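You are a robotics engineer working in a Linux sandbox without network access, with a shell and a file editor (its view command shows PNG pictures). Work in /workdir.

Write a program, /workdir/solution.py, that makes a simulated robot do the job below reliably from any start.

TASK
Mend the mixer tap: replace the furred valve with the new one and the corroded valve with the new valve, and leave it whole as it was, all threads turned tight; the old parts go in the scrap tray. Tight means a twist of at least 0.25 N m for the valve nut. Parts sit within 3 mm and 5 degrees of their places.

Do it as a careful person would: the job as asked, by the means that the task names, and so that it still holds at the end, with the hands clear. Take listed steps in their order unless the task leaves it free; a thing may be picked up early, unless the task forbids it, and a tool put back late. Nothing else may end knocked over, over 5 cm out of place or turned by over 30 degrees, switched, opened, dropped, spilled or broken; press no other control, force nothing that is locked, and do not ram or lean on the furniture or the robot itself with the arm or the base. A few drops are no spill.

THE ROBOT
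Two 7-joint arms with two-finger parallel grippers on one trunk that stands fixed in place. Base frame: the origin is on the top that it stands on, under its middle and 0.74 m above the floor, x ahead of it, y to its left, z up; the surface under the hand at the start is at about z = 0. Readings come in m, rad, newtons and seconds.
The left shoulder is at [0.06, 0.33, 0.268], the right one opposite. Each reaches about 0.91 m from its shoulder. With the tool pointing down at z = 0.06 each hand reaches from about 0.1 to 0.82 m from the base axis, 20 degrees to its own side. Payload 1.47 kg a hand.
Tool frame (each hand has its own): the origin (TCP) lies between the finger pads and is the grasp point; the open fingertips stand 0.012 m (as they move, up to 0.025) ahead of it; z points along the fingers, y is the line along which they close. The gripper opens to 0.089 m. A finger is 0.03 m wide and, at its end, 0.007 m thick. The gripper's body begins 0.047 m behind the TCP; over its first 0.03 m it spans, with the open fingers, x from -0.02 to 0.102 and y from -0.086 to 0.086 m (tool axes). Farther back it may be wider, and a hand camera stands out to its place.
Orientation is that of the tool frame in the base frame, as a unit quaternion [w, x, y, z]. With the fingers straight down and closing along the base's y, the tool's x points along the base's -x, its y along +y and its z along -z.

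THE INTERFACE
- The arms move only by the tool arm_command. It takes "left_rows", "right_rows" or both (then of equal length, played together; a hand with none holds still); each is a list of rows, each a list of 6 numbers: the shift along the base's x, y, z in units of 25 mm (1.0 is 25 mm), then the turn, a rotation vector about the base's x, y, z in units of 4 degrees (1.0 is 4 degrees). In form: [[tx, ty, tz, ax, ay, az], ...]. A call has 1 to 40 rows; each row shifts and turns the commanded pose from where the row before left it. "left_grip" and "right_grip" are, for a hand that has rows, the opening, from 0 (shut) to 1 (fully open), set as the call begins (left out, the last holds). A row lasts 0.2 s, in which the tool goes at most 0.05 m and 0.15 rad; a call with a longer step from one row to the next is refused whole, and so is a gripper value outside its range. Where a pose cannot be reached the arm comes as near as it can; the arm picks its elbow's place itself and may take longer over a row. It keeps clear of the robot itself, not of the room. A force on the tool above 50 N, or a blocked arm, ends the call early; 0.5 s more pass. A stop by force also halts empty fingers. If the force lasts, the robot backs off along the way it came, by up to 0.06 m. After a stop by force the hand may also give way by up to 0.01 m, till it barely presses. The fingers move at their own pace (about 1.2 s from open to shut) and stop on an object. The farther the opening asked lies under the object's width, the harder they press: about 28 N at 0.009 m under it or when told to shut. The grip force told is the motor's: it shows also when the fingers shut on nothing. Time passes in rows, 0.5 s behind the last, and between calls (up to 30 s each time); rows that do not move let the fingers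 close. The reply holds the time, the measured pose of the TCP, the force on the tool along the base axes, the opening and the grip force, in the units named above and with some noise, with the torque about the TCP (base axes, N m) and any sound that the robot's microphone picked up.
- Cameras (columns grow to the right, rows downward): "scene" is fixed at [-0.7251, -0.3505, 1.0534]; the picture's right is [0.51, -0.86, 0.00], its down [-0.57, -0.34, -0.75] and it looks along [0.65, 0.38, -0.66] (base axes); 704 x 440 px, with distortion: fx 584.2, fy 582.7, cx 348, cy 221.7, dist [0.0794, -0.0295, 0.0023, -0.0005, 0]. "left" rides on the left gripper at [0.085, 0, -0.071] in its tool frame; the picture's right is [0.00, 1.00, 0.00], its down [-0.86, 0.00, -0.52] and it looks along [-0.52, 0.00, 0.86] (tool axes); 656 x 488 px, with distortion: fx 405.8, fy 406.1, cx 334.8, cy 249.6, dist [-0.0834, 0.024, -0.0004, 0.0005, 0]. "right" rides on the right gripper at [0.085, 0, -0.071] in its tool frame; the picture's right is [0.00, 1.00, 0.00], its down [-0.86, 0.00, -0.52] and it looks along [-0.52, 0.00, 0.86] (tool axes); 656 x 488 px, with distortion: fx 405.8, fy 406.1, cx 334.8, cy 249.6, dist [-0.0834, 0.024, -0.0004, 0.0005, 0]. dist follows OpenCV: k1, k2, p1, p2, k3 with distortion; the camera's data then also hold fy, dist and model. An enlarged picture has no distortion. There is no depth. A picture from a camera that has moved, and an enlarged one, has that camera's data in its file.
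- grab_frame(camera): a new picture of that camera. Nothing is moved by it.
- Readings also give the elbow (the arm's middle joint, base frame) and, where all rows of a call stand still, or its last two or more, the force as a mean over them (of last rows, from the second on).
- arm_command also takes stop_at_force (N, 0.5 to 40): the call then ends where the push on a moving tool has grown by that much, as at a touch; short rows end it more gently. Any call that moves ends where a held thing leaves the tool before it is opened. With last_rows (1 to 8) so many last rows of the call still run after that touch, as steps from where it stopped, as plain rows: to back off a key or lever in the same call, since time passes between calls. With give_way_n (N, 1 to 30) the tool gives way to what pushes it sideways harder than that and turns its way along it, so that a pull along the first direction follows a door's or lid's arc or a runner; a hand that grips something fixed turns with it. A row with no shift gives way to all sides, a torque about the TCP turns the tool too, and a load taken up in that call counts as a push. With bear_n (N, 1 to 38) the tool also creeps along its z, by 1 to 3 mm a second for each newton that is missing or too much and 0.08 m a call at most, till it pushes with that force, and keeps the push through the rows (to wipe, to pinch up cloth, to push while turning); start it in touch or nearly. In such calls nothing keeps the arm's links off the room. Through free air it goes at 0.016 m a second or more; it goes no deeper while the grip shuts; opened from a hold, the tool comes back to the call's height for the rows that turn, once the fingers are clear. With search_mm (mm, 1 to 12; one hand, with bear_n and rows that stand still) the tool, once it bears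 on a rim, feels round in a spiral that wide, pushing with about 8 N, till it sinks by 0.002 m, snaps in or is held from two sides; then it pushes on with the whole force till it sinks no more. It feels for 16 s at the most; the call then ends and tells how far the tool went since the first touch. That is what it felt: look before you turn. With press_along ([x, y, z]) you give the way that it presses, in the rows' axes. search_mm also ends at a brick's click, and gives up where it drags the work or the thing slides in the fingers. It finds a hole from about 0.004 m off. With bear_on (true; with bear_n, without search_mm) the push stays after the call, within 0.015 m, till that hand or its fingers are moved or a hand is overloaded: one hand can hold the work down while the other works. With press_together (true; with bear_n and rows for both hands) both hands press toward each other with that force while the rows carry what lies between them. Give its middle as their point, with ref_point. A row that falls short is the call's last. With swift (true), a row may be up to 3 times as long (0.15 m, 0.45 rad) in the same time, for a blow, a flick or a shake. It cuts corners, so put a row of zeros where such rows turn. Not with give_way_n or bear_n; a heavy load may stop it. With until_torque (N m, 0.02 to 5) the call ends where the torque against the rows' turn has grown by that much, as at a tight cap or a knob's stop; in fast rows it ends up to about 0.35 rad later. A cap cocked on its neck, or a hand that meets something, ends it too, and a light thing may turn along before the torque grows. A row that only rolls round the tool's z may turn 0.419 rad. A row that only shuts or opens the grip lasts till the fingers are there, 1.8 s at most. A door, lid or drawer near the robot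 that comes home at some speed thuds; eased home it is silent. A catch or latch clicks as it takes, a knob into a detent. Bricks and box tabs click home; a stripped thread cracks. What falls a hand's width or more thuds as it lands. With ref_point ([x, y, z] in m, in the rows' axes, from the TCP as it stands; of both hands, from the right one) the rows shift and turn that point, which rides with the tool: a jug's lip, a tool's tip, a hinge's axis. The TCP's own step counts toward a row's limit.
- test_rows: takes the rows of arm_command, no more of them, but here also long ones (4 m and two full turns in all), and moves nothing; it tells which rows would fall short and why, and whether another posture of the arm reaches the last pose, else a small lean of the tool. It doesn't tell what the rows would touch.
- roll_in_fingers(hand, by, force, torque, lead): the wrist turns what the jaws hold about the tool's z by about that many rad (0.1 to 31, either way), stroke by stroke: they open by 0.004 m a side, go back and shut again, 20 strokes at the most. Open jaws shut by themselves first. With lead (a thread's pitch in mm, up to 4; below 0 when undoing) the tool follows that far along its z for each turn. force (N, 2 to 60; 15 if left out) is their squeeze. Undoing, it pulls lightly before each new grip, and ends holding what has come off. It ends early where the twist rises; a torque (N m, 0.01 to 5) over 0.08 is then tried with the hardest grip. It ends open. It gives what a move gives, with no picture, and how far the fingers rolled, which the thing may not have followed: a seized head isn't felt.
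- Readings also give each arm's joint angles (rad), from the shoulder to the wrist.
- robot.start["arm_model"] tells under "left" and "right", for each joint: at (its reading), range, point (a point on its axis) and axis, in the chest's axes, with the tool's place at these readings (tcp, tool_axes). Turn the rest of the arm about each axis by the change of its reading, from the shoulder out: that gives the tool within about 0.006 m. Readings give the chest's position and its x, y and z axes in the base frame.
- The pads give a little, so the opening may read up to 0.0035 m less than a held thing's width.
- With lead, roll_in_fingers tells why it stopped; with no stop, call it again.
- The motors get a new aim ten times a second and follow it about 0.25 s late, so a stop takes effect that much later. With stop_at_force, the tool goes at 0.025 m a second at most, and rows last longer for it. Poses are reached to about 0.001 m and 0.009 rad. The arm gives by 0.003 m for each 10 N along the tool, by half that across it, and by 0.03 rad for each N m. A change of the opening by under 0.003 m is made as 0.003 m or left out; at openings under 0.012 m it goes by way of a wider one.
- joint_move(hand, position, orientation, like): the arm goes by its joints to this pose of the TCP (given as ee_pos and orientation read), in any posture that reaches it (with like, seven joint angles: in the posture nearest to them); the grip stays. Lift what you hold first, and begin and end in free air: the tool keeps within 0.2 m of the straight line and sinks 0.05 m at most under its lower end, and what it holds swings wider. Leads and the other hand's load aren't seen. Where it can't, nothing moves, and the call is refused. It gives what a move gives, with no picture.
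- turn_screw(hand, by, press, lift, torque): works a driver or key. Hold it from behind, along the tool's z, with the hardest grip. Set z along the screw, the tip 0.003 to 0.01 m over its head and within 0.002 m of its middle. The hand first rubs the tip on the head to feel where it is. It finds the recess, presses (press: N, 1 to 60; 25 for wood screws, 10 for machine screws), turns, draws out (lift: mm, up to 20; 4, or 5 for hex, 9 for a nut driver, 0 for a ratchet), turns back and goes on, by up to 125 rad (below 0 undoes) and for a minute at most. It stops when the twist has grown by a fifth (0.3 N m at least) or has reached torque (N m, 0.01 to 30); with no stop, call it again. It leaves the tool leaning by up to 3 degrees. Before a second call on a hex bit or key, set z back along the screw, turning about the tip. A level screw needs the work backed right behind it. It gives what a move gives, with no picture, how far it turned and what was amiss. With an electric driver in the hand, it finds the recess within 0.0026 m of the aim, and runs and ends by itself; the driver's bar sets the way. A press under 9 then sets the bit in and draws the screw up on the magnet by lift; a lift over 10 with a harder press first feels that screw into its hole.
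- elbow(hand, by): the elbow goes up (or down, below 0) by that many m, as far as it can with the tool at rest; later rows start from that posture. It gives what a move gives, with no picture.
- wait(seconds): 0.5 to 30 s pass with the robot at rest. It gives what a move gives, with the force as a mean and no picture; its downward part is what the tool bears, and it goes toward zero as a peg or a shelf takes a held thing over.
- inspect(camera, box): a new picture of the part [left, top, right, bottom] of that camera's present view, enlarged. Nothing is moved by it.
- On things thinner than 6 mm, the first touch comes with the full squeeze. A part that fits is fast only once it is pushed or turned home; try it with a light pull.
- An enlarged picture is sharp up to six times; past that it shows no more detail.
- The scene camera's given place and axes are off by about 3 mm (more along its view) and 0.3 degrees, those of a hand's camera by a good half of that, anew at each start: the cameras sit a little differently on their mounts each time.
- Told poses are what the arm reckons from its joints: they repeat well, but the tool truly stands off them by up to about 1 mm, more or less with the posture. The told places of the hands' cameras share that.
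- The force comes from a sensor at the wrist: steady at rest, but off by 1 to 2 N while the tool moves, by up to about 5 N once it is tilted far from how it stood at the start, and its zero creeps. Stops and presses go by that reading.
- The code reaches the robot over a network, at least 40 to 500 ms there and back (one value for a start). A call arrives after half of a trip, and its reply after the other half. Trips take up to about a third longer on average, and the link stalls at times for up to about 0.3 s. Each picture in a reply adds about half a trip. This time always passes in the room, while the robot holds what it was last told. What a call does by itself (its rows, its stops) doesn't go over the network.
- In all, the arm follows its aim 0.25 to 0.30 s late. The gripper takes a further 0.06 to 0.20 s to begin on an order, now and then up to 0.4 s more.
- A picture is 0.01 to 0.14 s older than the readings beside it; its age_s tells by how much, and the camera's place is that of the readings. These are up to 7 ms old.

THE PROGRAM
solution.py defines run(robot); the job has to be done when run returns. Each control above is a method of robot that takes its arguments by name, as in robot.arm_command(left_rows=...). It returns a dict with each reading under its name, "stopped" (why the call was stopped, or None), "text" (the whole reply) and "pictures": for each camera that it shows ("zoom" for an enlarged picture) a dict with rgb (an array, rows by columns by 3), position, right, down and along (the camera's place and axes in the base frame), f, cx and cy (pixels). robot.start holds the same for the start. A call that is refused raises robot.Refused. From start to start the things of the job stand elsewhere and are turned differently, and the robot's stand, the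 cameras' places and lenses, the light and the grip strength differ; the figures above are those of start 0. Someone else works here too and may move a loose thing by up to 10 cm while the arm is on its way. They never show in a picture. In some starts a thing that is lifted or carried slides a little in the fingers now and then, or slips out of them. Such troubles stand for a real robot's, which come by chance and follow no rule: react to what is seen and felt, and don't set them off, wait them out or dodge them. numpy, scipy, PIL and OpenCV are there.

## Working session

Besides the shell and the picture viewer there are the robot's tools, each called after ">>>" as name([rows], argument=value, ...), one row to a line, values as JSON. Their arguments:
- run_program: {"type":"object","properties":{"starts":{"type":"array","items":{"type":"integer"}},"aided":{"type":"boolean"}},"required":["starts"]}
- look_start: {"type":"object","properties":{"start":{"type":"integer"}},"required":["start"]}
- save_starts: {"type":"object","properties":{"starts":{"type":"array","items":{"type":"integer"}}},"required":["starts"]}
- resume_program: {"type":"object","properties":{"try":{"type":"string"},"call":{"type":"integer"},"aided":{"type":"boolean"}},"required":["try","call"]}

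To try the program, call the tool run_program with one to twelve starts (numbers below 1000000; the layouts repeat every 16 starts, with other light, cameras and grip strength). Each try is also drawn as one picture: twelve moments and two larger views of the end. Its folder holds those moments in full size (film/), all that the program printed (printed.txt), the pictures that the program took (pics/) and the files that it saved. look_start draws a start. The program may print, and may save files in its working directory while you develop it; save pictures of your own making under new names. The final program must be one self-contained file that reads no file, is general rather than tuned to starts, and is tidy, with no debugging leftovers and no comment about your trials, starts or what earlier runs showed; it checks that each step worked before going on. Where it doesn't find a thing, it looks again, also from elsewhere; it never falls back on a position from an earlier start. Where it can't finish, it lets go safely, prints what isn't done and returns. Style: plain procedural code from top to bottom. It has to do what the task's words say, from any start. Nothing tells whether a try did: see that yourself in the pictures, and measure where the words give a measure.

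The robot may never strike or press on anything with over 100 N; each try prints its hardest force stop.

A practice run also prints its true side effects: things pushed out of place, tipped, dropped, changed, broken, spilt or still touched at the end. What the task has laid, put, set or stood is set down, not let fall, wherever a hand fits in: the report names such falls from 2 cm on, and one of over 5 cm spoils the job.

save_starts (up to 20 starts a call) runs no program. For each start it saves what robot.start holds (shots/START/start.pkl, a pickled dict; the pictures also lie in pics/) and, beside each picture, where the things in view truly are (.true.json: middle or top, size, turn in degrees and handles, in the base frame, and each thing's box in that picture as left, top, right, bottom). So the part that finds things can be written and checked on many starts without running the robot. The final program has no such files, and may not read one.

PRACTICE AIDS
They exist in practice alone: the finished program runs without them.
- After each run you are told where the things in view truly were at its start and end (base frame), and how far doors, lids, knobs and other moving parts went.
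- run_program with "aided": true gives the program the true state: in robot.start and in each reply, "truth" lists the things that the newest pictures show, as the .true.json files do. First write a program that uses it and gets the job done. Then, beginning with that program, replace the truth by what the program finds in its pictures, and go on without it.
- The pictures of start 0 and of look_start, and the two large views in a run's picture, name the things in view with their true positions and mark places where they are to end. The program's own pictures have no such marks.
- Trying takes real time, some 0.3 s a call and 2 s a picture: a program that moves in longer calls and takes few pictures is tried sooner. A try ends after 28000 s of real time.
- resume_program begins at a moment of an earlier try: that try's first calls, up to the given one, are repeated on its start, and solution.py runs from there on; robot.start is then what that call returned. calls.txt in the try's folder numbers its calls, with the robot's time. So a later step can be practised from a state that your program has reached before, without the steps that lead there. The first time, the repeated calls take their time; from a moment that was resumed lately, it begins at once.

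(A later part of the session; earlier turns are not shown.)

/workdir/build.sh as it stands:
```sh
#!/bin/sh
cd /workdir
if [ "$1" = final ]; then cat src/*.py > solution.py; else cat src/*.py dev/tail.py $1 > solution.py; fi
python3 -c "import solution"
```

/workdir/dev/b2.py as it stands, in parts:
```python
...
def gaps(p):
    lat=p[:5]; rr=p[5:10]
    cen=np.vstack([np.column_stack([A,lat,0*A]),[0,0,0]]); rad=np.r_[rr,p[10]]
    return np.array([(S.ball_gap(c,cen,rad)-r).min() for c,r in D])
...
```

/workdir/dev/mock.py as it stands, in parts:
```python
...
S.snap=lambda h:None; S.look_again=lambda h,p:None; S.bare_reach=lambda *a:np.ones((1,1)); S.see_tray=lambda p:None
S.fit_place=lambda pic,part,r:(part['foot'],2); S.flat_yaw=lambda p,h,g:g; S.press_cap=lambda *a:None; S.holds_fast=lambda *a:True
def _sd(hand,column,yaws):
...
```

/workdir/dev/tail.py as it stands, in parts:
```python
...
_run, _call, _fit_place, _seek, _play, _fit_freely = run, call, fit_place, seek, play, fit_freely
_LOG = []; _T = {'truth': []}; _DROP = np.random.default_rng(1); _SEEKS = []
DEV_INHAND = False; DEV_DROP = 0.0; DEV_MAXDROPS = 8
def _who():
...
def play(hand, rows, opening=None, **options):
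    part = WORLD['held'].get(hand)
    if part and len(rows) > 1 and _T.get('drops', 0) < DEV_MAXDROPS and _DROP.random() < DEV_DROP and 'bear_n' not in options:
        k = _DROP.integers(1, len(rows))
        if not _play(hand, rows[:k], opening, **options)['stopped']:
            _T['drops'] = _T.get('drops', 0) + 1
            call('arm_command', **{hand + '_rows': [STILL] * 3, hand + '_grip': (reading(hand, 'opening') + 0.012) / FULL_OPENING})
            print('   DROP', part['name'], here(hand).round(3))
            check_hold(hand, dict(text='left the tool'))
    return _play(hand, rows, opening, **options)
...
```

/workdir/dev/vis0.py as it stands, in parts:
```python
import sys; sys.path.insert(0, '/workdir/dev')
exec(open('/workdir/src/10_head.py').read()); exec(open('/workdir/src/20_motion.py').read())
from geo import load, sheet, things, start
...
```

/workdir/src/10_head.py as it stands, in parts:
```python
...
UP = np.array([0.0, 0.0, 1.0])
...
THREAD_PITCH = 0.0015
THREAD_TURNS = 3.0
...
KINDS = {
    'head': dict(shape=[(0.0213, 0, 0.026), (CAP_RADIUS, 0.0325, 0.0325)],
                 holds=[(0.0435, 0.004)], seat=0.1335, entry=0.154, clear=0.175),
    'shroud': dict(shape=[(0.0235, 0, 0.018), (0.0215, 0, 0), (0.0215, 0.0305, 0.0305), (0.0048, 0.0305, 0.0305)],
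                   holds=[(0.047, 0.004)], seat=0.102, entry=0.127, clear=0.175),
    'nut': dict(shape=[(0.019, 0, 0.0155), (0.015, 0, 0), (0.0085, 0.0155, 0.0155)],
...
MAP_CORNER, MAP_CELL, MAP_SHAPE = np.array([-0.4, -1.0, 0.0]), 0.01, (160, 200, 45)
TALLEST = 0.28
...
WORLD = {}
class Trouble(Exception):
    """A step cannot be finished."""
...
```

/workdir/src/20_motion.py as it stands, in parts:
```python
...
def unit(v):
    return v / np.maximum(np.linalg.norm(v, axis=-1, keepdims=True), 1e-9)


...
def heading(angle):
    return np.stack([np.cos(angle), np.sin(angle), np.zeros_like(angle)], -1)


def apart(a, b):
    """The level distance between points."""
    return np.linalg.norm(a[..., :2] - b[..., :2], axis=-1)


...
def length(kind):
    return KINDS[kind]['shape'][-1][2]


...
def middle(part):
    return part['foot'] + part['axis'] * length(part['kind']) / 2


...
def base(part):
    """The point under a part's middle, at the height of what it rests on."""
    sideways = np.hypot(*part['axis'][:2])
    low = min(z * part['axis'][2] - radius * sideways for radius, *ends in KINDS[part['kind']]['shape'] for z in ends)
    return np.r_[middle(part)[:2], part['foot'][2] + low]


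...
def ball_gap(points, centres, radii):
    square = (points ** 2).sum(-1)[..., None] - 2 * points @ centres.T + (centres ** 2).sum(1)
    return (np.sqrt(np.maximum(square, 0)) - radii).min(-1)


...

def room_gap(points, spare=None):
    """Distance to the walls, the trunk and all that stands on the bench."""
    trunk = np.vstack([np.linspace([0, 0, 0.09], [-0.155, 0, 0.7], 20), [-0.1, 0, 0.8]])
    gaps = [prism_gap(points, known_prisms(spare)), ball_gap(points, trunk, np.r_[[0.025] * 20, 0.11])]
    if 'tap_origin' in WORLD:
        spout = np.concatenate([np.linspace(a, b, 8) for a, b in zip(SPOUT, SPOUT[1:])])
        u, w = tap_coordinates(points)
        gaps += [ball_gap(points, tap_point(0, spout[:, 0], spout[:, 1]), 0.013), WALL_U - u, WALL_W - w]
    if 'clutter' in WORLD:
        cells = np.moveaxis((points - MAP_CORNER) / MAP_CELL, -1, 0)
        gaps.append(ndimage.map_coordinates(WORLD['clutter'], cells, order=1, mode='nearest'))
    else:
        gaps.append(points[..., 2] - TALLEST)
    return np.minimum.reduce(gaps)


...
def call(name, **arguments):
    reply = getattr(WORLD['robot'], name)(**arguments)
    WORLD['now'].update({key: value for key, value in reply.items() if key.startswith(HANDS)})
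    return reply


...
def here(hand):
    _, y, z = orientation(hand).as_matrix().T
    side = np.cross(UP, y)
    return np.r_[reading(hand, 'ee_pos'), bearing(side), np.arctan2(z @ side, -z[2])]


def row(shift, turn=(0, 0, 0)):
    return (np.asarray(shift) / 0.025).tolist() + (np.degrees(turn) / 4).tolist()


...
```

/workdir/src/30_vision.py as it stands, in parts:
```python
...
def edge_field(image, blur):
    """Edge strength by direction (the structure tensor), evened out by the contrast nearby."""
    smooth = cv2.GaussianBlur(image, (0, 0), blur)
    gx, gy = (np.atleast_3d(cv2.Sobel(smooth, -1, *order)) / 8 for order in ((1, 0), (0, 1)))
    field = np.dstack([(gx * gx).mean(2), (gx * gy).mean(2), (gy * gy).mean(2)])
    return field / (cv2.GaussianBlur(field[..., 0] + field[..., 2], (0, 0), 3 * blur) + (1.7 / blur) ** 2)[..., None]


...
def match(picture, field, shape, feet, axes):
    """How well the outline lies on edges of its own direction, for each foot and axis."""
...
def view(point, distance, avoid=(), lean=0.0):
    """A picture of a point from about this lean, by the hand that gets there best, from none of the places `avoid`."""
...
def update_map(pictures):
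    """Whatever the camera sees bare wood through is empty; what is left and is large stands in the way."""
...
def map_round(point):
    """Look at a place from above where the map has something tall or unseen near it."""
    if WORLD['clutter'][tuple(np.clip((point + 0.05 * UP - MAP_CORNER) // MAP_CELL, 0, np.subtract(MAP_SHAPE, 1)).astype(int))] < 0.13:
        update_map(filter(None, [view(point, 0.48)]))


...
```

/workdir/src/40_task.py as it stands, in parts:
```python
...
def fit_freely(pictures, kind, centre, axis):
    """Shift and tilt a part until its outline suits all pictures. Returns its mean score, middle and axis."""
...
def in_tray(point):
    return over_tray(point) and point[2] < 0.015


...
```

```bash
cd /workdir && python - <<'E'
def sub(path, old, new):
    s=open(path).read(); assert s.count(old)==1,(path,old[:60],s.count(old)); open(path,'w').write(s.replace(old,new))
M='src/20_motion.py'; V='src/30_vision.py'; T='src/40_task.py'
sub(M,'''    if 'clutter' in WORLD:
        cells = np.moveaxis((points - MAP_CORNER) / MAP_CELL, -1, 0)
        gaps.append(ndimage.map_coordinates(WORLD['clutter'], cells, order=1, mode='nearest'))
    else:
        gaps.append(points[..., 2] - TALLEST)
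    return''','''    return''')
sub(M,'''def room_gap(points, spare=None):''','''def clutter_gap(points):
    """Distance to what the map shows as tall or unseen."""
    if 'clutter' not in WORLD:
        return points[..., 2] - TALLEST
    cells = np.moveaxis((points - MAP_CORNER) / MAP_CELL, -1, 0)
    return ndimage.map_coordinates(WORLD['clutter'], cells, order=1, mode='nearest')


def room_gap(points, spare=None):''')
sub(M,"ball_gap(points, trunk, np.r_[[0.025] * 20, 0.11])]","ball_gap(points, trunk, np.r_[[0.025] * 20, 0.11]), clutter_gap(points)]")
sub(V,"WORLD['clutter'][tuple(np.clip((point + 0.05 * UP - MAP_CORNER) // MAP_CELL, 0, np.subtract(MAP_SHAPE, 1)).astype(int))] < 0.13","clutter_gap(point[None] + 0.05 * UP)[0] < 0.13")
sub('dev/tail.py','''        if not _play(hand, rows[:k], opening, **options)['stopped']:
''','''        if not _play(hand, rows[:k], opening, **options)['stopped']:
            if DEV_TILT and _DROP.random() < DEV_TILT and room_gap(here(hand)[None, :3] + [[0, 0, 0]])[0] > 0.06 and here(hand)[2] > 0.09:
                turn_ = _DROP.normal(0, 1, 3) * [1, 1, 0]
                _call('arm_command', **{hand + '_rows': [row(0 * UP, 0.12 * unit(turn_))] * 4}); _LOG.append(dict(name='tilt'))
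''')
sub('dev/tail.py','DEV_MAXDROPS = 8','DEV_MAXDROPS = 8; DEV_TILT = 0.0')
E
cat > dev/dataset.py <<'E'


DEV_DROP = 0.10; DEV_MAXDROPS = 10; DEV_TILT = 0.6
def _true_part(part):
    kind = part['kind']
    c = [t for t in _T['truth'] if 'centre' in t and kind in t['name'] and 'block' not in t['name'] and (kind != 'valve' or 'nut' not in t['name'])]
    if kind == 'valve': c = [t for t in c if ('new' in t['name']) == ('new' in part['name'])]
    others = [middle(p) for p in WORLD['parts'] if p is not part and p['kind'] == kind and p['place'] not in ('lost', 'hand')]
    c = [t for t in c if all(np.linalg.norm(np.array(t['centre']) - o) > 0.02 for o in others)]
    return min(c, key=lambda t: apart(np.array(t['centre']), part['foot']), default=None)
def _seek(part):
    kind, centre = part['kind'], part['foot'] * [1, 1, 0]
    eyes, t = [], None
    for offset in [np.zeros(3)] * 2 + list(0.25 * heading(np.arange(6) * np.pi / 3)):
        picture = view(centre + offset, 0.36, eyes)
        if picture is None: continue
        eyes.append(picture['position']); update_map([picture])
        t = _true_part(part)
        if not t and len(eyes) == 2:
            call('grab_frame', camera='scene'); t = _true_part(part)
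        if t: break
    column = WORLD['column']['axis']
    if not t or apart(np.array(t['centre']), column) < 0.006:
        print('   ONCOLUMN', t)
        if len(part.get('ruled_out', [])) > 1: raise Trouble('stuck on column')
        rest = KINDS[kind]['seat'] + THREAD_PITCH * THREAD_TURNS * (kind == 'nut')
        return part.update(place='loose', foot=column + rest * UP, axis=UP, yaw=WORLD['tap_yaw'] if kind == 'head' else None)
    spot = np.array(t['centre'])
    pictures = list(filter(None, [view(spot * [1, 1, 0] + _DROP.uniform(-0.1, 0.1, 3) * [1, 1, 0], 0.40, eyes)]))
    update_map(pictures)
    for _ in range(2):
        pictures += filter(None, [view(spot, 0.22, [other['position'] for other in pictures], 0.5)])
    t = _true_part(part) or t; spot = np.array(t['centre'])
    tilt = np.radians(t['tilt'])
    axes = np.sin(tilt) * heading(np.arange(36) * np.pi / 18) + np.cos(tilt) * UP
    scores = np.mean([match(p, edge_field(p['rgb'], 2), KINDS[kind]['shape'], spot - axes * length(kind) / 2, axes) for p in pictures], 0)
    score, spot2, axis = max((fit_freely(pictures, kind, spot, axes[i]) for i in np.argsort(-scores)[:3]), key=lambda f: f[0] - 30 * np.linalg.norm(f[1] - spot))
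    print('   TRUE', t, 'fit', round(score, 2), spot2.round(4), axis.round(2))
    if np.linalg.norm(spot2 - spot) > 0.005: spot2, axis = spot, axes[scores.argmax()]
    axis = UP * np.sign(axis[2]) if abs(axis[2]) > 0.985 else axis
    part.update(foot=spot2 - axis * length(kind) / 2, axis=axis, yaw=None, true=t)
    part.update(place='tray' if in_tray(base(part)) else 'bench')
E
./build.sh dev/dataset.py && sed -i 's/S.fit_place=lambda/S.map_round=lambda p:None; S.fit_place=lambda/' dev/mock.py && (python dev/mock.py 1 2 | cut -c1-900 & python dev/mock.py 0 10 | cut -c1-900; wait)
```

```text
== 1 | hot head l c0 s0 ->[ 0.35 -0.05] | hot shroud l c1 s0 ->[0.29 0.07] stroke 286 ->[ 0.46 -0.1 ] | hot valve r c1 s0 | new valve l c16 s1 (55,0,-0.008) ->[0.41 0.07] | new valve l c0 s0 | hot nut l c0 s0 | hot shroud l c0 s0 | hot head l c0 s0 | cold head l c0 s0 ->[ 0.35 -0.09] | cold shroud l c2 s0 ->[ 0.49 -0.17] stroke 184 ->[0.33 0.04] | cold valve r c1 s0 (15,0,0) | new valve r c7 s1 ->[ 0.45 -0.01] | new valve l c0 s0 | cold nut l c0 s0 | cold shroud l c0 s0 | cold head l c0 s0
  calls 344 rows 2169 45 s

== 2 | hot head r c0 s0 ->[0.36 0.05] | hot shroud r c1 s0 ->[ 0.37 -0.24] stroke 286 ->[ 0.55 -0.24] | hot valve r c2 s0 (28,0,0) | new valve r c6 s0 | hot nut r c0 s0 | hot shroud r c0 s0 | hot head r c0 s0 | cold head r c0 s0 ->[ 0.59 -0.24] | cold shroud r c1 s0 ->[ 0.71 -0.24] stroke 286 ->[ 0.46 -0.24] | cold valve r c2 s0 (40,0,0) | new valve r c2 s0 | cold nut r c0 s0 | cold shroud r c0 s0 | cold head r c0 s0
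  calls 260 rows 1774 31 s

== 0 | hot head r c0 s0 ->[0.31 0.24] | hot shroud r c1 s0 ->[0.42 0.22] stroke 153 ->[0.26 0.18] | hot valve l c1 s0 | new valve r c8 s1 (15,0,0) ->[0.26 0.3 ] | new valve r c0 s0 | hot nut r c2 s0 | hot shroud r c0 s0 | hot head r c0 s0 | cold head r c0 s0 ->[0.3 0.2] | cold shroud r c1 s0 ->[0.41 0.22] stroke 286 ->[0.32 0.28] | cold valve l c1 s0 | new valve l c7 s1 ->[ 0.26 -0.08] | new valve r c1 s0 | cold nut r c0 s0 | cold shroud r c0 s0 | cold head r c0 s0
  calls 364 rows 2118 48 s

== 10 | hot head l c0 s0 ->[0.4  0.41] | hot shroud l c1 s0 ->[0.34 0.52] stroke 286 ->[0.51 0.35] | hot valve l c1 s0 | new valve l c16 s1 (-15,0,0.008) ->[0.48 0.52] | new valve l c0 s0 | hot nut l c0 s0 | hot shroud l c0 s0 | hot head l c0 s0 | cold head l c0 s0 ->[0.4  0.35] | cold shroud l c1 s0 ->[ 0.31 -0.01] stroke 286 ->[0.51 0.21] | cold valve l c1 s0 | new valve l c0 s0 | cold nut l c0 s0 | cold shroud l c0 s0 | cold head l c0 s0
  calls 299 rows 1945 44 s
```

>>> run_program(starts=[17,48,19,22,43,47], aided=true)

```text
start 17: the program ran to its end; ended at 967 s after 530 calls; force stops 0; side effects: none; picture: runs/026_start17/film.png
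truly, at the start (base frame, m): new valve middle [0.21, 0.177, 0.033], turned -136.0 degrees; tap shroud middle [0.205, -0.11, 0.117], turned -90.0 degrees; new valve middle [0.27, -0.134, 0.033], turned -26.0 degrees; tap shroud middle [0.205, -0.29, 0.117], turned -90.0 degrees; hot tap head middle [0.205, -0.11, 0.15], turned -90.0 degrees; cold tap head middle [0.205, -0.29, 0.15], turned -90.0 degrees; tap scrap top [0.272, -0.543, 0.004], turned -95.0 degrees; valve block middle [0.205, 0.08, 0.008], turned -90.0 degrees; scrap tray middle [0.272, -0.543, 0.014], turned -95.0 degrees
truly, at the end (base frame, m): new valve middle [0.21, 0.177, 0.033], turned -136.0 degrees; tap shroud middle [0.28, 0.076, 0.015], turned -134.0 degrees; new valve middle [0.205, -0.11, 0.121], turned -1.0 degrees; tap shroud middle [0.205, -0.29, 0.117], turned -90.0 degrees; valve nut middle [0.205, -0.11, 0.111], turned 13.0 degrees; hot tap head middle [0.35, -0.049, 0.016], turned -45.0 degrees; cold tap head middle [0.205, -0.29, 0.15], turned -90.0 degrees; furred valve middle [0.273, -0.543, 0.037], turned 67.0 degrees; tap scrap top [0.272, -0.543, 0.004], turned -95.0 degrees; valve block middle [0.205, 0.08, 0.008], turned -90.0 degrees; mixer tap leaflet middle [0.456, -0.503, 0.133], turned -89.0 degrees

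start 48: the program ran to its end; ended at 683 s after 421 calls; force stops 0; side effects: none; picture: runs/026_start48/film.png
truly, at the start (base frame, m): new valve middle [0.258, 0.363, 0.033], turned -178.0 degrees; tap shroud middle [0.155, 0.19, 0.117], turned -90.0 degrees; new valve middle [0.263, 0.54, 0.033], turned 106.0 degrees; tap shroud middle [0.155, 0.01, 0.117], turned -90.0 degrees; hot tap head middle [0.155, 0.19, 0.15], turned -90.0 degrees; cold tap head middle [0.155, 0.01, 0.15], turned -90.0 degrees; tap scrap top [0.058, -0.142, 0.004], turned -56.0 degrees; mixer tap leaflet middle [0.439, -0.085, 0.133], turned -104.0 degrees; valve block middle [0.155, 0.38, 0.008], turned -90.0 degrees
truly, at the end (base frame, m): new valve middle [0.395, 0.149, 0.012], turned -62.0 degrees; tap shroud middle [0.35, 0.274, 0.015], turned -136.0 degrees; tap shroud middle [0.155, 0.01, 0.117], turned -90.0 degrees; valve nut middle [0.34, 0.171, 0.008], turned 70.0 degrees; hot tap head middle [0.294, 0.253, 0.016], turned -75.0 degrees; cold tap head middle [0.155, 0.01, 0.15], turned -90.0 degrees; furred valve middle [0.057, -0.142, 0.037], turned -138.0 degrees; tap scrap top [0.058, -0.142, 0.004], turned -56.0 degrees; mixer tap leaflet middle [0.439, -0.085, 0.133], turned -104.0 degrees

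start 19: the program ran to its end; ended at 562 s after 321 calls; force stops 0; side effects: none; picture: runs/026_start19/film.png
truly, at the start (base frame, m): new valve middle [0.479, 0.265, 0.033], turned -43.0 degrees; tap shroud middle [0.255, 0.04, 0.117], turned -90.0 degrees; tap shroud middle [0.255, -0.14, 0.117], turned -90.0 degrees; hot tap head middle [0.255, 0.04, 0.15], turned -90.0 degrees; cold tap head middle [0.255, -0.14, 0.15], turned -90.0 degrees; tap scrap top [0.313, -0.348, 0.004], turned -73.0 degrees; valve block middle [0.255, 0.23, 0.008], turned -90.0 degrees
truly, at the end (base frame, m): new valve middle [0.479, 0.265, 0.033], turned -43.0 degrees; tap shroud middle [0.256, 0.04, 0.117], turned -89.0 degrees; tap shroud middle [0.255, -0.14, 0.117], turned -90.0 degrees; hot tap head middle [0.255, 0.04, 0.15], turned -89.0 degrees; cold tap head middle [0.379, -0.165, 0.016], turned -87.0 degrees; furred valve middle [0.309, -0.35, 0.037], turned -136.0 degrees; tap scrap top [0.313, -0.348, 0.004], turned -73.0 degrees; scrap tray middle [0.313, -0.348, 0.014], turned -73.0 degrees; mixer tap leaflet middle [0.665, -0.301, 0.133], turned -87.0 degrees

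start 22: the program ran to its end; ended at 1157 s after 760 calls; force stops 0; side effects: none; picture: runs/026_start22/film.png
truly, at the start (base frame, m): new valve middle [0.353, -0.184, 0.033], turned 111.0 degrees; tap shroud middle [0.41, -0.095, 0.117], turned 0.0 degrees; new valve middle [0.438, -0.172, 0.033], turned -144.0 degrees; tap shroud middle [0.59, -0.095, 0.117], turned 0.0 degrees; hot tap head middle [0.41, -0.095, 0.15], turned 0.0 degrees; cold tap head middle [0.59, -0.095, 0.15], turned 0.0 degrees; tap scrap top [0.742, -0.216, 0.004], turned 15.0 degrees; valve block middle [0.22, -0.095, 0.008], turned 0.0 degrees
truly, at the end (base frame, m): new valve middle [0.353, -0.184, 0.033], turned 111.0 degrees; tap shroud middle [0.41, -0.095, 0.117], turned -58.0 degrees; new valve middle [0.41, -0.095, 0.121], turned -72.0 degrees; tap shroud middle [0.59, -0.095, 0.117], turned 0.0 degrees; hot tap head middle [0.318, 0.14, 0.022], turned -18.0 degrees; cold tap head middle [0.59, -0.095, 0.15], turned 0.0 degrees; furred valve middle [0.744, -0.214, 0.037], turned -61.0 degrees; tap scrap top [0.742, -0.216, 0.004], turned 15.0 degrees; scrap tray middle [0.742, -0.216, 0.014], turned 15.0 degrees; valve block middle [0.22, -0.095, 0.008], turned 0.0 degrees; mixer tap leaflet middle [0.742, 0.105, 0.133], turned 4.0 degrees

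start 43: the program ran to its end; ended at 733 s after 392 calls; force stops 0; side effects: none; picture: runs/026_start43/film.png
truly, at the start (base frame, m): new valve middle [0.383, 0.115, 0.033], turned -102.0 degrees; tap shroud middle [0.255, -0.01, 0.117], turned -90.0 degrees; new valve middle [0.138, 0.027, 0.033], turned -93.0 degrees; tap shroud middle [0.255, -0.19, 0.117], turned -90.0 degrees; hot tap head middle [0.255, -0.01, 0.15], turned -90.0 degrees; cold tap head middle [0.255, -0.19, 0.15], turned -90.0 degrees; tap scrap top [0.229, -0.377, 0.004], turned -74.0 degrees; valve block middle [0.255, 0.18, 0.008], turned -90.0 degrees; mixer tap leaflet middle [0.571, -0.347, 0.133], turned -78.0 degrees; scrap tray middle [0.229, -0.377, 0.014], turned -74.0 degrees
truly, at the end (base frame, m): new valve middle [0.383, 0.115, 0.033], turned -102.0 degrees; tap shroud middle [0.256, -0.011, 0.117], turned -90.0 degrees; tap shroud middle [0.385, -0.131, 0.015], turned -47.0 degrees; hot tap head middle [0.255, -0.01, 0.15], turned -90.0 degrees; valve nut middle [0.255, -0.19, 0.111], turned -90.0 degrees; cold tap head middle [0.41, -0.01, 0.016], turned 15.0 degrees; furred valve middle [0.23, -0.378, 0.037], turned 62.0 degrees; corroded valve middle [0.255, -0.19, 0.121], turned -90.0 degrees; tap scrap top [0.229, -0.377, 0.004], turned -74.0 degrees; mixer tap leaflet middle [0.571, -0.347, 0.133], turned -78.0 degrees; scrap tray middle [0.229, -0.377, 0.014], turned -74.0 degrees; valve block middle [0.255, 0.18, 0.008], turned -90.0 degrees

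start 47: the program ran to its end; ended at 201 s after 107 calls; force stops 0; side effects: none; picture: runs/026_start47/film.png
truly, at the start (base frame, m): new valve middle [0.389, 0.373, 0.033], turned -77.0 degrees; tap shroud middle [0.255, 0.04, 0.117], turned -90.0 degrees; new valve middle [0.371, 0.014, 0.033], turned -151.0 degrees; tap shroud middle [0.255, -0.14, 0.117], turned -90.0 degrees; hot tap head middle [0.255, 0.04, 0.15], turned -90.0 degrees; cold tap head middle [0.255, -0.14, 0.15], turned -90.0 degrees; tap scrap top [0.267, -0.338, 0.004], turned -57.0 degrees; valve block middle [0.255, 0.23, 0.008], turned -90.0 degrees; mixer tap leaflet middle [0.525, -0.381, 0.133], turned -108.0 degrees
truly, at the end (base frame, m): new valve middle [0.389, 0.373, 0.033], turned -77.0 degrees; tap shroud middle [0.34, 0.239, 0.015], turned -91.0 degrees; new valve middle [0.371, 0.014, 0.033], turned -151.0 degrees; tap shroud middle [0.255, -0.14, 0.117], turned -90.0 degrees; valve nut middle [0.238, 0.208, 0.024], turned -6.0 degrees; hot tap head middle [0.4, 0.129, 0.016], turned -90.0 degrees; cold tap head middle [0.255, -0.14, 0.15], turned -90.0 degrees; furred valve middle [0.255, 0.04, 0.121], turned -90.0 degrees; valve block middle [0.255, 0.23, 0.008], turned -90.0 degrees
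```

```bash
cd /workdir && for d in runs/026_*; do echo "== $d"; grep -v "^  [0-9]\|FIT\|free\|^ *$" $d/printed.txt | cut -c1-260; done | cut -c1-230 | head -150
```

```text
== runs/026_start17
the hot nut slipped out of the fingers
   ONCOLUMN {'name': 'valve nut', 'centre': [0.205, -0.11, 0.116], 'size': [0.038, 0.038, 0.016], 'yaw': -26.0, 'tilt': 0, 'foot_top_z': [0.108, 0.124]}
   SEEK hot nut lost at [ 0.205 -0.111  0.   ] -> loose [ 0.2054 -0.1111  0.116 ] tilt 0 truth ('valve nut', [0.205, -0.11, 0.116], 0, -26.0)
the hot nut slipped out of the fingers
   TRUE {'name': 'valve nut', 'centre': [0.465, -0.064, 0.008], 'size': [0.038, 0.038, 0.016], 'yaw': -89.0, 'tilt': 0, 'foot_top_z': [0.0, 0.016]} fit 1.32 [ 0.4644 -0.0625  0.006 ] [ 0.01 -0.01  1.  ]
   SEEK hot nut lost at [ 0.46 -0.1   0.  ] -> bench [ 0.4644 -0.0625  0.006 ] tilt 0 truth ('valve nut', [0.465, -0.064, 0.008], 0, -89.0)
the hot valve slipped out of the fingers
   TRUE {'name': 'furred valve', 'centre': [0.211, -0.101, 0.135], 'size': [0.024, 0.024, 0.066], 'yaw': -55.0, 'tilt': 23, 'foot_top_z': [0.099, 0.172]} fit 0.66 [ 0.2113 -0.1002  0.134 ] [0.22 0.33 0.92]
   SEEK hot valve lost at [ 0.207 -0.112  0.   ] -> bench [ 0.2113 -0.1002  0.134 ] tilt 23 truth ('furred valve', [0.211, -0.101, 0.135], 23, -55.0)
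   DROP hot valve [0.415 0.045 0.036 0.78  0.403]
the hot valve slipped out of the fingers
   TRUE {'name': 'furred valve', 'centre': [0.418, 0.047, 0.033], 'size': [0.024, 0.024, 0.066], 'yaw': -68.0, 'tilt': 0, 'foot_top_z': [0.0, 0.066]} fit 0.78 [0.4177 0.0487 0.0301] [-0.01  0.01  1.  ]
   SEEK hot valve lost at [0.415 0.045 0.   ] -> bench [0.4177 0.0487 0.0301] tilt 0 truth ('furred valve', [0.418, 0.047, 0.033], 0, -68.0)
the new valve slipped out of the fingers
   TRUE {'name': 'new valve', 'centre': [0.433, 0.065, 0.033], 'size': [0.024, 0.024, 0.066], 'yaw': 76.0, 'tilt': 0, 'foot_top_z': [0.0, 0.066]} fit 0.71 [0.4333 0.0643 0.0337] [-0.  0.  1.]
   SEEK new valve lost at [0.422 0.048 0.   ] -> bench [0.4333 0.0643 0.0337] tilt 0 truth ('new valve', [0.433, 0.065, 0.033], 0, 76.0)
   DROP hot shroud [ 0.205 -0.112  0.184 -1.832  0.005]
the hot shroud slipped out of the fingers
   ONCOLUMN {'name': 'tap shroud', 'centre': [0.206, -0.11, 0.117], 'size': [0.047, 0.047, 0.03], 'yaw': -96.0, 'tilt': 0, 'foot_top_z': [0.102, 0.133]}
   SEEK hot shroud lost at [ 0.205 -0.112  0.   ] -> loose [ 0.2054 -0.1111  0.1172] tilt 0 truth ('tap shroud', [0.206, -0.11, 0.117], 0, -96.0)
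   DROP hot shroud [ 0.205 -0.112  0.205 -1.832  0.004]
the hot shroud slipped out of the fingers
   TRUE {'name': 'tap shroud', 'centre': [0.196, -0.112, 0.136], 'size': [0.047, 0.047, 0.03], 'yaw': 177.0, 'tilt': 31, 'foot_top_z': [0.108, 0.164]} fit 0.69 [ 0.1963 -0.1129  0.1378] [-0.47 -0.17  0.87]
   SEEK hot shroud lost at [ 0.205 -0.112  0.   ] -> bench [ 0.1963 -0.1129  0.1378] tilt 30 truth ('tap shroud', [0.196, -0.112, 0.136], 31, 177.0)
the hot shroud is not where it was
   TRUE {'name': 'tap shroud', 'centre': [0.289, 0.067, 0.015], 'size': [0.047, 0.047, 0.03], 'yaw': -152.0, 'tilt': 0, 'foot_top_z': [0.0, 0.031]} fit 0.79 [0.2891 0.0655 0.0176] [ 0.07 -0.02  1.  ]
   SEEK hot shroud lost at [0.284 0.07  0.   ] -> bench [0.2891 0.0655 0.0176] tilt 0 truth ('tap shroud', [0.289, 0.067, 0.015], 0, -152.0)
not finished: the right arm was stopped on its way
cpu 76
== runs/026_start19
   DROP hot head [ 0.399  0.09   0.102  0.818 -0.451]
the hot head slipped out of the fingers
   TRUE {'name': 'hot tap head', 'centre': [0.373, 0.076, 0.016], 'size': [0.042, 0.042, 0.033], 'yaw': -102.0, 'tilt': 0, 'foot_top_z': [0.0, 0.033]} fit 0.67 [0.3748 0.0772 0.0149] [-0.08 -0.11  0.99]
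   SEEK hot head lost at [0.399 0.09  0.   ] -> bench [0.3748 0.0772 0.0149] tilt 0 truth ('hot tap head', [0.373, 0.076, 0.016], 0, -102.0)
   DROP cold head [ 0.41  -0.19   0.103 -0.719 -0.401]
not finished: row 1 steps farther than a row can; nothing moved
cpu 35
== runs/026_start22
   DROP hot head [0.359 0.06  0.19  0.784 0.003]
the hot head slipped out of the fingers
   TRUE {'name': 'hot tap head', 'centre': [0.301, 0.088, 0.016], 'size': [0.042, 0.042, 0.033], 'yaw': 83.0, 'tilt': 180, 'foot_top_z': [0.0, 0.033]} fit 0.74 [0.302  0.087  0.0167] [-0.02 -0.05 -1.  ]
   SEEK hot head lost at [0.359 0.06  0.   ] -> bench [0.302  0.087  0.0167] tilt 180 truth ('hot tap head', [0.301, 0.088, 0.016], 180, 83.0)
   DROP hot shroud [ 0.54  -0.24   0.032 -0.518 -0.   ]
the hot shroud slipped out of the fingers
   TRUE {'name': 'tap shroud', 'centre': [0.54, -0.24, 0.015], 'size': [0.047, 0.047, 0.03], 'yaw': -14.0, 'tilt': 0, 'foot_top_z': [0.0, 0.031]} fit 0.83 [ 0.541  -0.2405  0.0161] [0.01 0.01 1.  ]
   SEEK hot shroud lost at [ 0.54 -0.24  0.  ] -> bench [ 0.541  -0.2405  0.0161] tilt 0 truth ('tap shroud', [0.54, -0.24, 0.015], 0, -14.0)
   DROP new valve [ 0.439 -0.173  0.076 -1.572  0.   ]
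the new valve slipped out of the fingers
   TRUE {'name': 'new valve', 'centre': [0.444, -0.174, 0.033], 'size': [0.024, 0.024, 0.066], 'yaw': -147.0, 'tilt': 0, 'foot_top_z': [0.0, 0.066]} fit 0.78 [ 0.4446 -0.1745  0.0319] [-0.   -0.01  1.  ]
   SEEK new valve lost at [ 0.439 -0.173  0.   ] -> bench [ 0.4446 -0.1745  0.0319] tilt 0 truth ('new valve', [0.444, -0.174, 0.033], 0, -147.0)
the hot head is not where it was
   TRUE {'name': 'hot tap head', 'centre': [0.301, 0.088, 0.016], 'size': [0.042, 0.042, 0.033], 'yaw': 83.0, 'tilt': 180, 'foot_top_z': [0.0, 0.033]} fit 0.7 [0.3017 0.0872 0.0167] [-0.05 -0.07 -1.  ]
   SEEK hot head lost at [0.302 0.087 0.033] -> bench [0.3017 0.0872 0.0167] tilt 180 truth ('hot tap head', [0.301, 0.088, 0.016], 180, 83.0)
   DROP hot head [ 0.301  0.085  0.141 -1.859 -0.951]
the hot head slipped out of the fingers
   TRUE {'name': 'hot tap head', 'centre': [0.318, 0.14, 0.022], 'size': [0.042, 0.042, 0.033], 'yaw': -18.0, 'tilt': 90, 'foot_top_z': [-0.003, 0.047]} fit 0.59 [0.3186 0.1403 0.0231] [-0.32 -0.95  0.04]
   SEEK hot head lost at [0.301 0.085 0.   ] -> bench [0.3186 0.1403 0.0231] tilt 88 truth ('hot tap head', [0.318, 0.14, 0.022], 90, -18.0)
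the hot head is not where it was
   TRUE {'name': 'hot tap head', 'centre': [0.318, 0.14, 0.022], 'size': [0.042, 0.042, 0.033], 'yaw': -18.0, 'tilt': 90, 'foot_top_z': [-0.003, 0.047]} fit 0.63 [0.3172 0.1406 0.0194] [-0.33 -0.95  0.02]
   SEEK hot head lost at [0.324 0.156 0.023] -> bench [0.3172 0.1406 0.0194] tilt 89 truth ('hot tap head', [0.318, 0.14, 0.022], 90, -18.0)
the hot head is not where it was
   TRUE {'name': 'hot tap head', 'centre': [0.318, 0.14, 0.022], 'size': [0.042, 0.042, 0.033], 'yaw': -18.0, 'tilt': 90, 'foot_top_z': [-0.003, 0.047]} fit 0.72 [0.3188 0.1415 0.0188] [-0.32 -0.94 -0.1 ]
   SEEK hot head lost at [0.323 0.156 0.019] -> bench [0.3188 0.1415 0.0188] tilt 96 truth ('hot tap head', [0.318, 0.14, 0.022], 90, -18.0)
the hot head is not where it was
   TRUE {'name': 'hot tap head', 'centre': [0.318, 0.14, 0.022], 'size': [0.042, 0.042, 0.033], 'yaw': -18.0, 'tilt': 90, 'foot_top_z': [-0.003, 0.047]} fit 0.66 [0.3192 0.1423 0.0212] [-0.33 -0.94 -0.1 ]
   SEEK hot head lost at [0.324 0.157 0.021] -> bench [0.3192 0.1423 0.0212] tilt 95 truth ('hot tap head', [0.318, 0.14, 0.022], 90, -18.0)
the hot head is not where it was
   TRUE {'name': 'hot tap head', 'centre': [0.318, 0.14, 0.022], 'size': [0.042, 0.042, 0.033], 'yaw': -18.0, 'tilt': 90, 'foot_top_z': [-0.003, 0.047]} fit 0.6 [0.318  0.1391 0.0206] [-0.27 -0.96  0.06]
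   SEEK hot head lost at [0.324 0.158 0.023] -> bench [0.318  0.1391 0.0206] tilt 87 truth ('hot tap head', [0.318, 0.14, 0.022], 90, -18.0)
the hot head is not where it was
   TRUE {'name': 'hot tap head', 'centre': [0.318, 0.14, 0.022], 'size': [0.042, 0.042, 0.033], 'yaw': -18.0, 'tilt': 90, 'foot_top_z': [-0.003, 0.047]} fit 0.62 [0.3178 0.1401 0.0212] [-0.31 -0.95  0.02]
   SEEK hot head lost at [0.322 0.155 0.02 ] -> bench [0.3178 0.1401 0.0212] tilt 89 truth ('hot tap head', [0.318, 0.14, 0.022], 90, -18.0)
the hot head is not where it was
   TRUE {'name': 'hot tap head', 'centre': [0.318, 0.14, 0.022], 'size': [0.042, 0.042, 0.033], 'yaw': -18.0, 'tilt': 90, 'foot_top_z': [-0.003, 0.047]} fit 0.68 [0.3182 0.1417 0.0207] [-0.33 -0.94 -0.07]
   SEEK hot head lost at [0.323 0.156 0.021] -> bench [0.3182 0.1417 0.0207] tilt 94 truth ('hot tap head', [0.318, 0.14, 0.022], 90, -18.0)
the hot head is not where it was
   TRUE {'name': 'hot tap head', 'centre': [0.318, 0.14, 0.022], 'size': [0.042, 0.042, 0.033], 'yaw': -18.0, 'tilt': 90, 'foot_top_z': [-0.003, 0.047]} fit 0.63 [0.3191 0.1421 0.0211] [-0.3  -0.95 -0.08]
   SEEK hot head lost at [0.324 0.157 0.022] -> bench [0.3191 0.1421 0.0211] tilt 94 truth ('hot tap head', [0.318, 0.14, 0.022], 90, -18.0)
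the hot head is not where it was
   TRUE {'name': 'hot tap head', 'centre': [0.318, 0.14, 0.022], 'size': [0.042, 0.042, 0.033], 'yaw': -18.0, 'tilt': 90, 'foot_top_z': [-0.003, 0.047]} fit 0.62 [0.3191 0.1424 0.0221] [-0.31 -0.95 -0.08]
   SEEK hot head lost at [0.324 0.158 0.022] -> bench [0.3191 0.1424 0.0221] tilt 94 truth ('hot tap head', [0.318, 0.14, 0.022], 90, -18.0)
the hot head is not where it was
   TRUE {'name': 'hot tap head', 'centre': [0.318, 0.14, 0.022], 'size': [0.042, 0.042, 0.033], 'yaw': -18.0, 'tilt': 90, 'foot_top_z': [-0.003, 0.047]} fit 0.67 [0.3192 0.1428 0.0223] [-0.31 -0.95 -0.09]
   SEEK hot head lost at [0.324 0.158 0.023] -> bench [0.3192 0.1428 0.0223] tilt 95 truth ('hot tap head', [0.318, 0.14, 0.022], 90, -18.0)
the hot head is not where it was
   TRUE {'name': 'hot tap head', 'centre': [0.318, 0.14, 0.022], 'size': [0.042, 0.042, 0.033], 'yaw': -18.0, 'tilt': 90, 'foot_top_z': [-0.003, 0.047]} fit 0.62 [0.3176 0.1398 0.0212] [-0.3  -0.95  0.03]
   SEEK hot head lost at [0.324 0.158 0.024] -> bench [0.3176 0.1398 0.0212] tilt 88 truth ('hot tap head', [0.318, 0.14, 0.022], 90, -18.0)
the hot head is not where it was
   TRUE {'name': 'hot tap head', 'centre': [0.318, 0.14, 0.022], 'size': [0.042, 0.042, 0.033], 'yaw': -18.0, 'tilt': 90, 'foot_top_z': [-0.003, 0.047]} fit 0.7 [0.3195 0.142  0.021 ] [-0.31 -0.95 -0.08]
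   SEEK hot head lost at [0.322 0.155 0.021] -> bench [0.3195 0.142  0.021 ] tilt 95 truth ('hot tap head', [0.318, 0.14, 0.022], 90, -18.0)
the hot head is not where it was
   TRUE {'name': 'hot tap head', 'centre': [0.318, 0.14, 0.022], 'size': [0.042, 0.042, 0.033], 'yaw': -18.0, 'tilt': 90, 'foot_top_z': [-0.003, 0.047]} fit 0.62 [0.3181 0.1395 0.0207] [-0.29 -0.96  0.03]
   SEEK hot head lost at [0.325 0.157 0.022] -> bench [0.3181 0.1395 0.0207] tilt 88 truth ('hot tap head', [0.318, 0.14, 0.022], 90, -18.0)
the hot head is not where it was
not finished: parts keep getting lost
cpu 110
== runs/026_start43
   DROP hot valve [ 0.257 -0.009  0.178  1.06  -0.256]
the hot valve slipped out of the fingers
   TRUE {'name': 'furred valve', 'centre': [0.25, -0.007, 0.135], 'size': [0.024, 0.024, 0.066], 'yaw': -89.0, 'tilt': 13, 'foot_top_z': [0.099, 0.171]} fit 0.59 [ 0.2499 -0.0079  0.1355] [-0.18  0.15  0.97]
   SEEK hot valve lost at [ 0.257 -0.009  0.   ] -> bench [ 0.2499 -0.0079  0.1355] tilt 14 truth ('furred valve', [0.25, -0.007, 0.135], 13, -89.0)
   DROP hot valve [ 0.232 -0.379  0.071  0.269 -0.261]
the hot valve slipped out of the fingers
   TRUE {'name': 'furred valve', 'centre': [0.23, -0.378, 0.037], 'size': [0.024, 0.024, 0.066], 'yaw': 62.0, 'tilt': 0, 'foot_top_z': [0.004, 0.07]} fit 0.73 [ 0.23   -0.3791  0.0365] [ 0.01 -0.    1.  ]
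   SEEK hot valve lost at [ 0.232 -0.379  0.   ] -> tray [ 0.23   -0.3791  0.0365] tilt 0 truth ('furred valve', [0.23, -0.378, 0.037], 0, 62.0)
   DROP cold shroud [ 0.348 -0.157  0.28  -0.79  -0.115]
not finished: row 1 steps farther than a row can; nothing moved
the left hand is not clear: row 1 steps farther than a row can; nothing moved
cpu 42
== runs/026_start47
   DROP hot nut [ 0.268  0.066  0.22  -2.727  0.081]
not finished: row 1 steps farther than a row can; nothing moved
the right hand is not clear: row 1 steps farther than a row can; nothing moved
cpu 10
== runs/026_start48
   DROP hot head [0.31  0.239 0.219 1.052 0.002]
the hot head slipped out of the fingers
   TRUE {'name': 'hot tap head', 'centre': [0.294, 0.253, 0.016], 'size': [0.042, 0.042, 0.033], 'yaw': -75.0, 'tilt': 0, 'foot_top_z': [0.0, 0.033]} fit 0.64 [0.2953 0.2527 0.014 ] [-0.16  0.02  0.99]
   SEEK hot head lost at [0.31  0.239 0.   ] -> bench [0.2953 0.2527 0.014 ] tilt 0 truth ('hot tap head', [0.294, 0.253, 0.016], 0, -75.0)
the hot shroud slipped out of the fingers
   TRUE {'name': 'tap shroud', 'centre': [0.371, 0.254, 0.015], 'size': [0.047, 0.047, 0.03], 'yaw': -127.0, 'tilt': 0, 'foot_top_z': [0.0, 0.031]} fit 0.88 [0.3711 0.2548 0.0166] [ 0.02 -0.01  1.  ]
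   SEEK hot shroud lost at [0.37  0.261 0.   ] -> bench [0.3711 0.2548 0.0166] tilt 0 truth ('tap shroud', [0.371, 0.254, 0.015], 0, -127.0)
   DROP hot valve [ 0.058 -0.143  0.068 -2.611  0.001]
the hot valve slipped out of the fingers
   TRUE {'name': 'furred valve', 'centre': [0.057, -0.142, 0.037], 'size': [0.024, 0.024, 0.066], 'yaw': -138.0, 'tilt': 0, 'foot_top_z': [0.004, 0.07]} fit 0.75 [ 0.0571 -0.141   0.0371] [0.   0.01 1.  ]
   SEEK hot valve lost at [ 0.058 -0.143  0.   ] -> tray [ 0.0571 -0.141   0.0371] tilt 0 truth ('furred valve', [0.057, -0.142, 0.037], 0, -138.0)
   DROP new valve [ 0.455  0.239  0.182 -0.261  0.257]
the new valve slipped out of the fingers
   TRUE {'name': 'new valve', 'centre': [0.505, 0.301, 0.012], 'size': [0.024, 0.024, 0.066], 'yaw': 143.0, 'tilt': 90, 'foot_top_z': [-0.004, 0.029]} fit 0.52 [0.5061 0.2991 0.0124] [0.62 0.78 0.05]
   SEEK new valve lost at [0.455 0.239 0.   ] -> bench [0.5061 0.2991 0.0124] tilt 87 truth ('new valve', [0.505, 0.301, 0.012], 90, 143.0)
   DROP new valve [ 0.442  0.17   0.319  0.789 -0.001]
the new valve slipped out of the fingers
   TRUE {'name': 'new valve', 'centre': [0.417, 0.218, 0.012], 'size': [0.024, 0.024, 0.066], 'yaw': -178.0, 'tilt': 90, 'foot_top_z': [-0.005, 0.029]} fit 0.6 [0.4169 0.2191 0.0136] [-0.04  1.    0.02]
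   SEEK new valve lost at [0.442 0.17  0.   ] -> bench [0.4169 0.2191 0.0136] tilt 89 truth ('new valve', [0.417, 0.218, 0.012], 90, -178.0)
   DROP new valve [ 0.44   0.232  0.14   0.985 -0.641]
the new valve slipped out of the fingers
   TRUE {'name': 'new valve', 'centre': [0.395, 0.149, 0.012], 'size': [0.024, 0.024, 0.066], 'yaw': -62.0, 'tilt': 90, 'foot_top_z': [-0.004, 0.029]} fit 0.52 [0.3961 0.1471 0.0115] [-0.88 -0.47  0.04]
   SEEK new valve lost at [0.44  0.232 0.   ] -> bench [0.3961 0.1471 0.0115] tilt 88 truth ('new valve', [0.395, 0.149, 0.012], 90, -62.0)
not finished: the new valve cannot be reached
cpu 71
```

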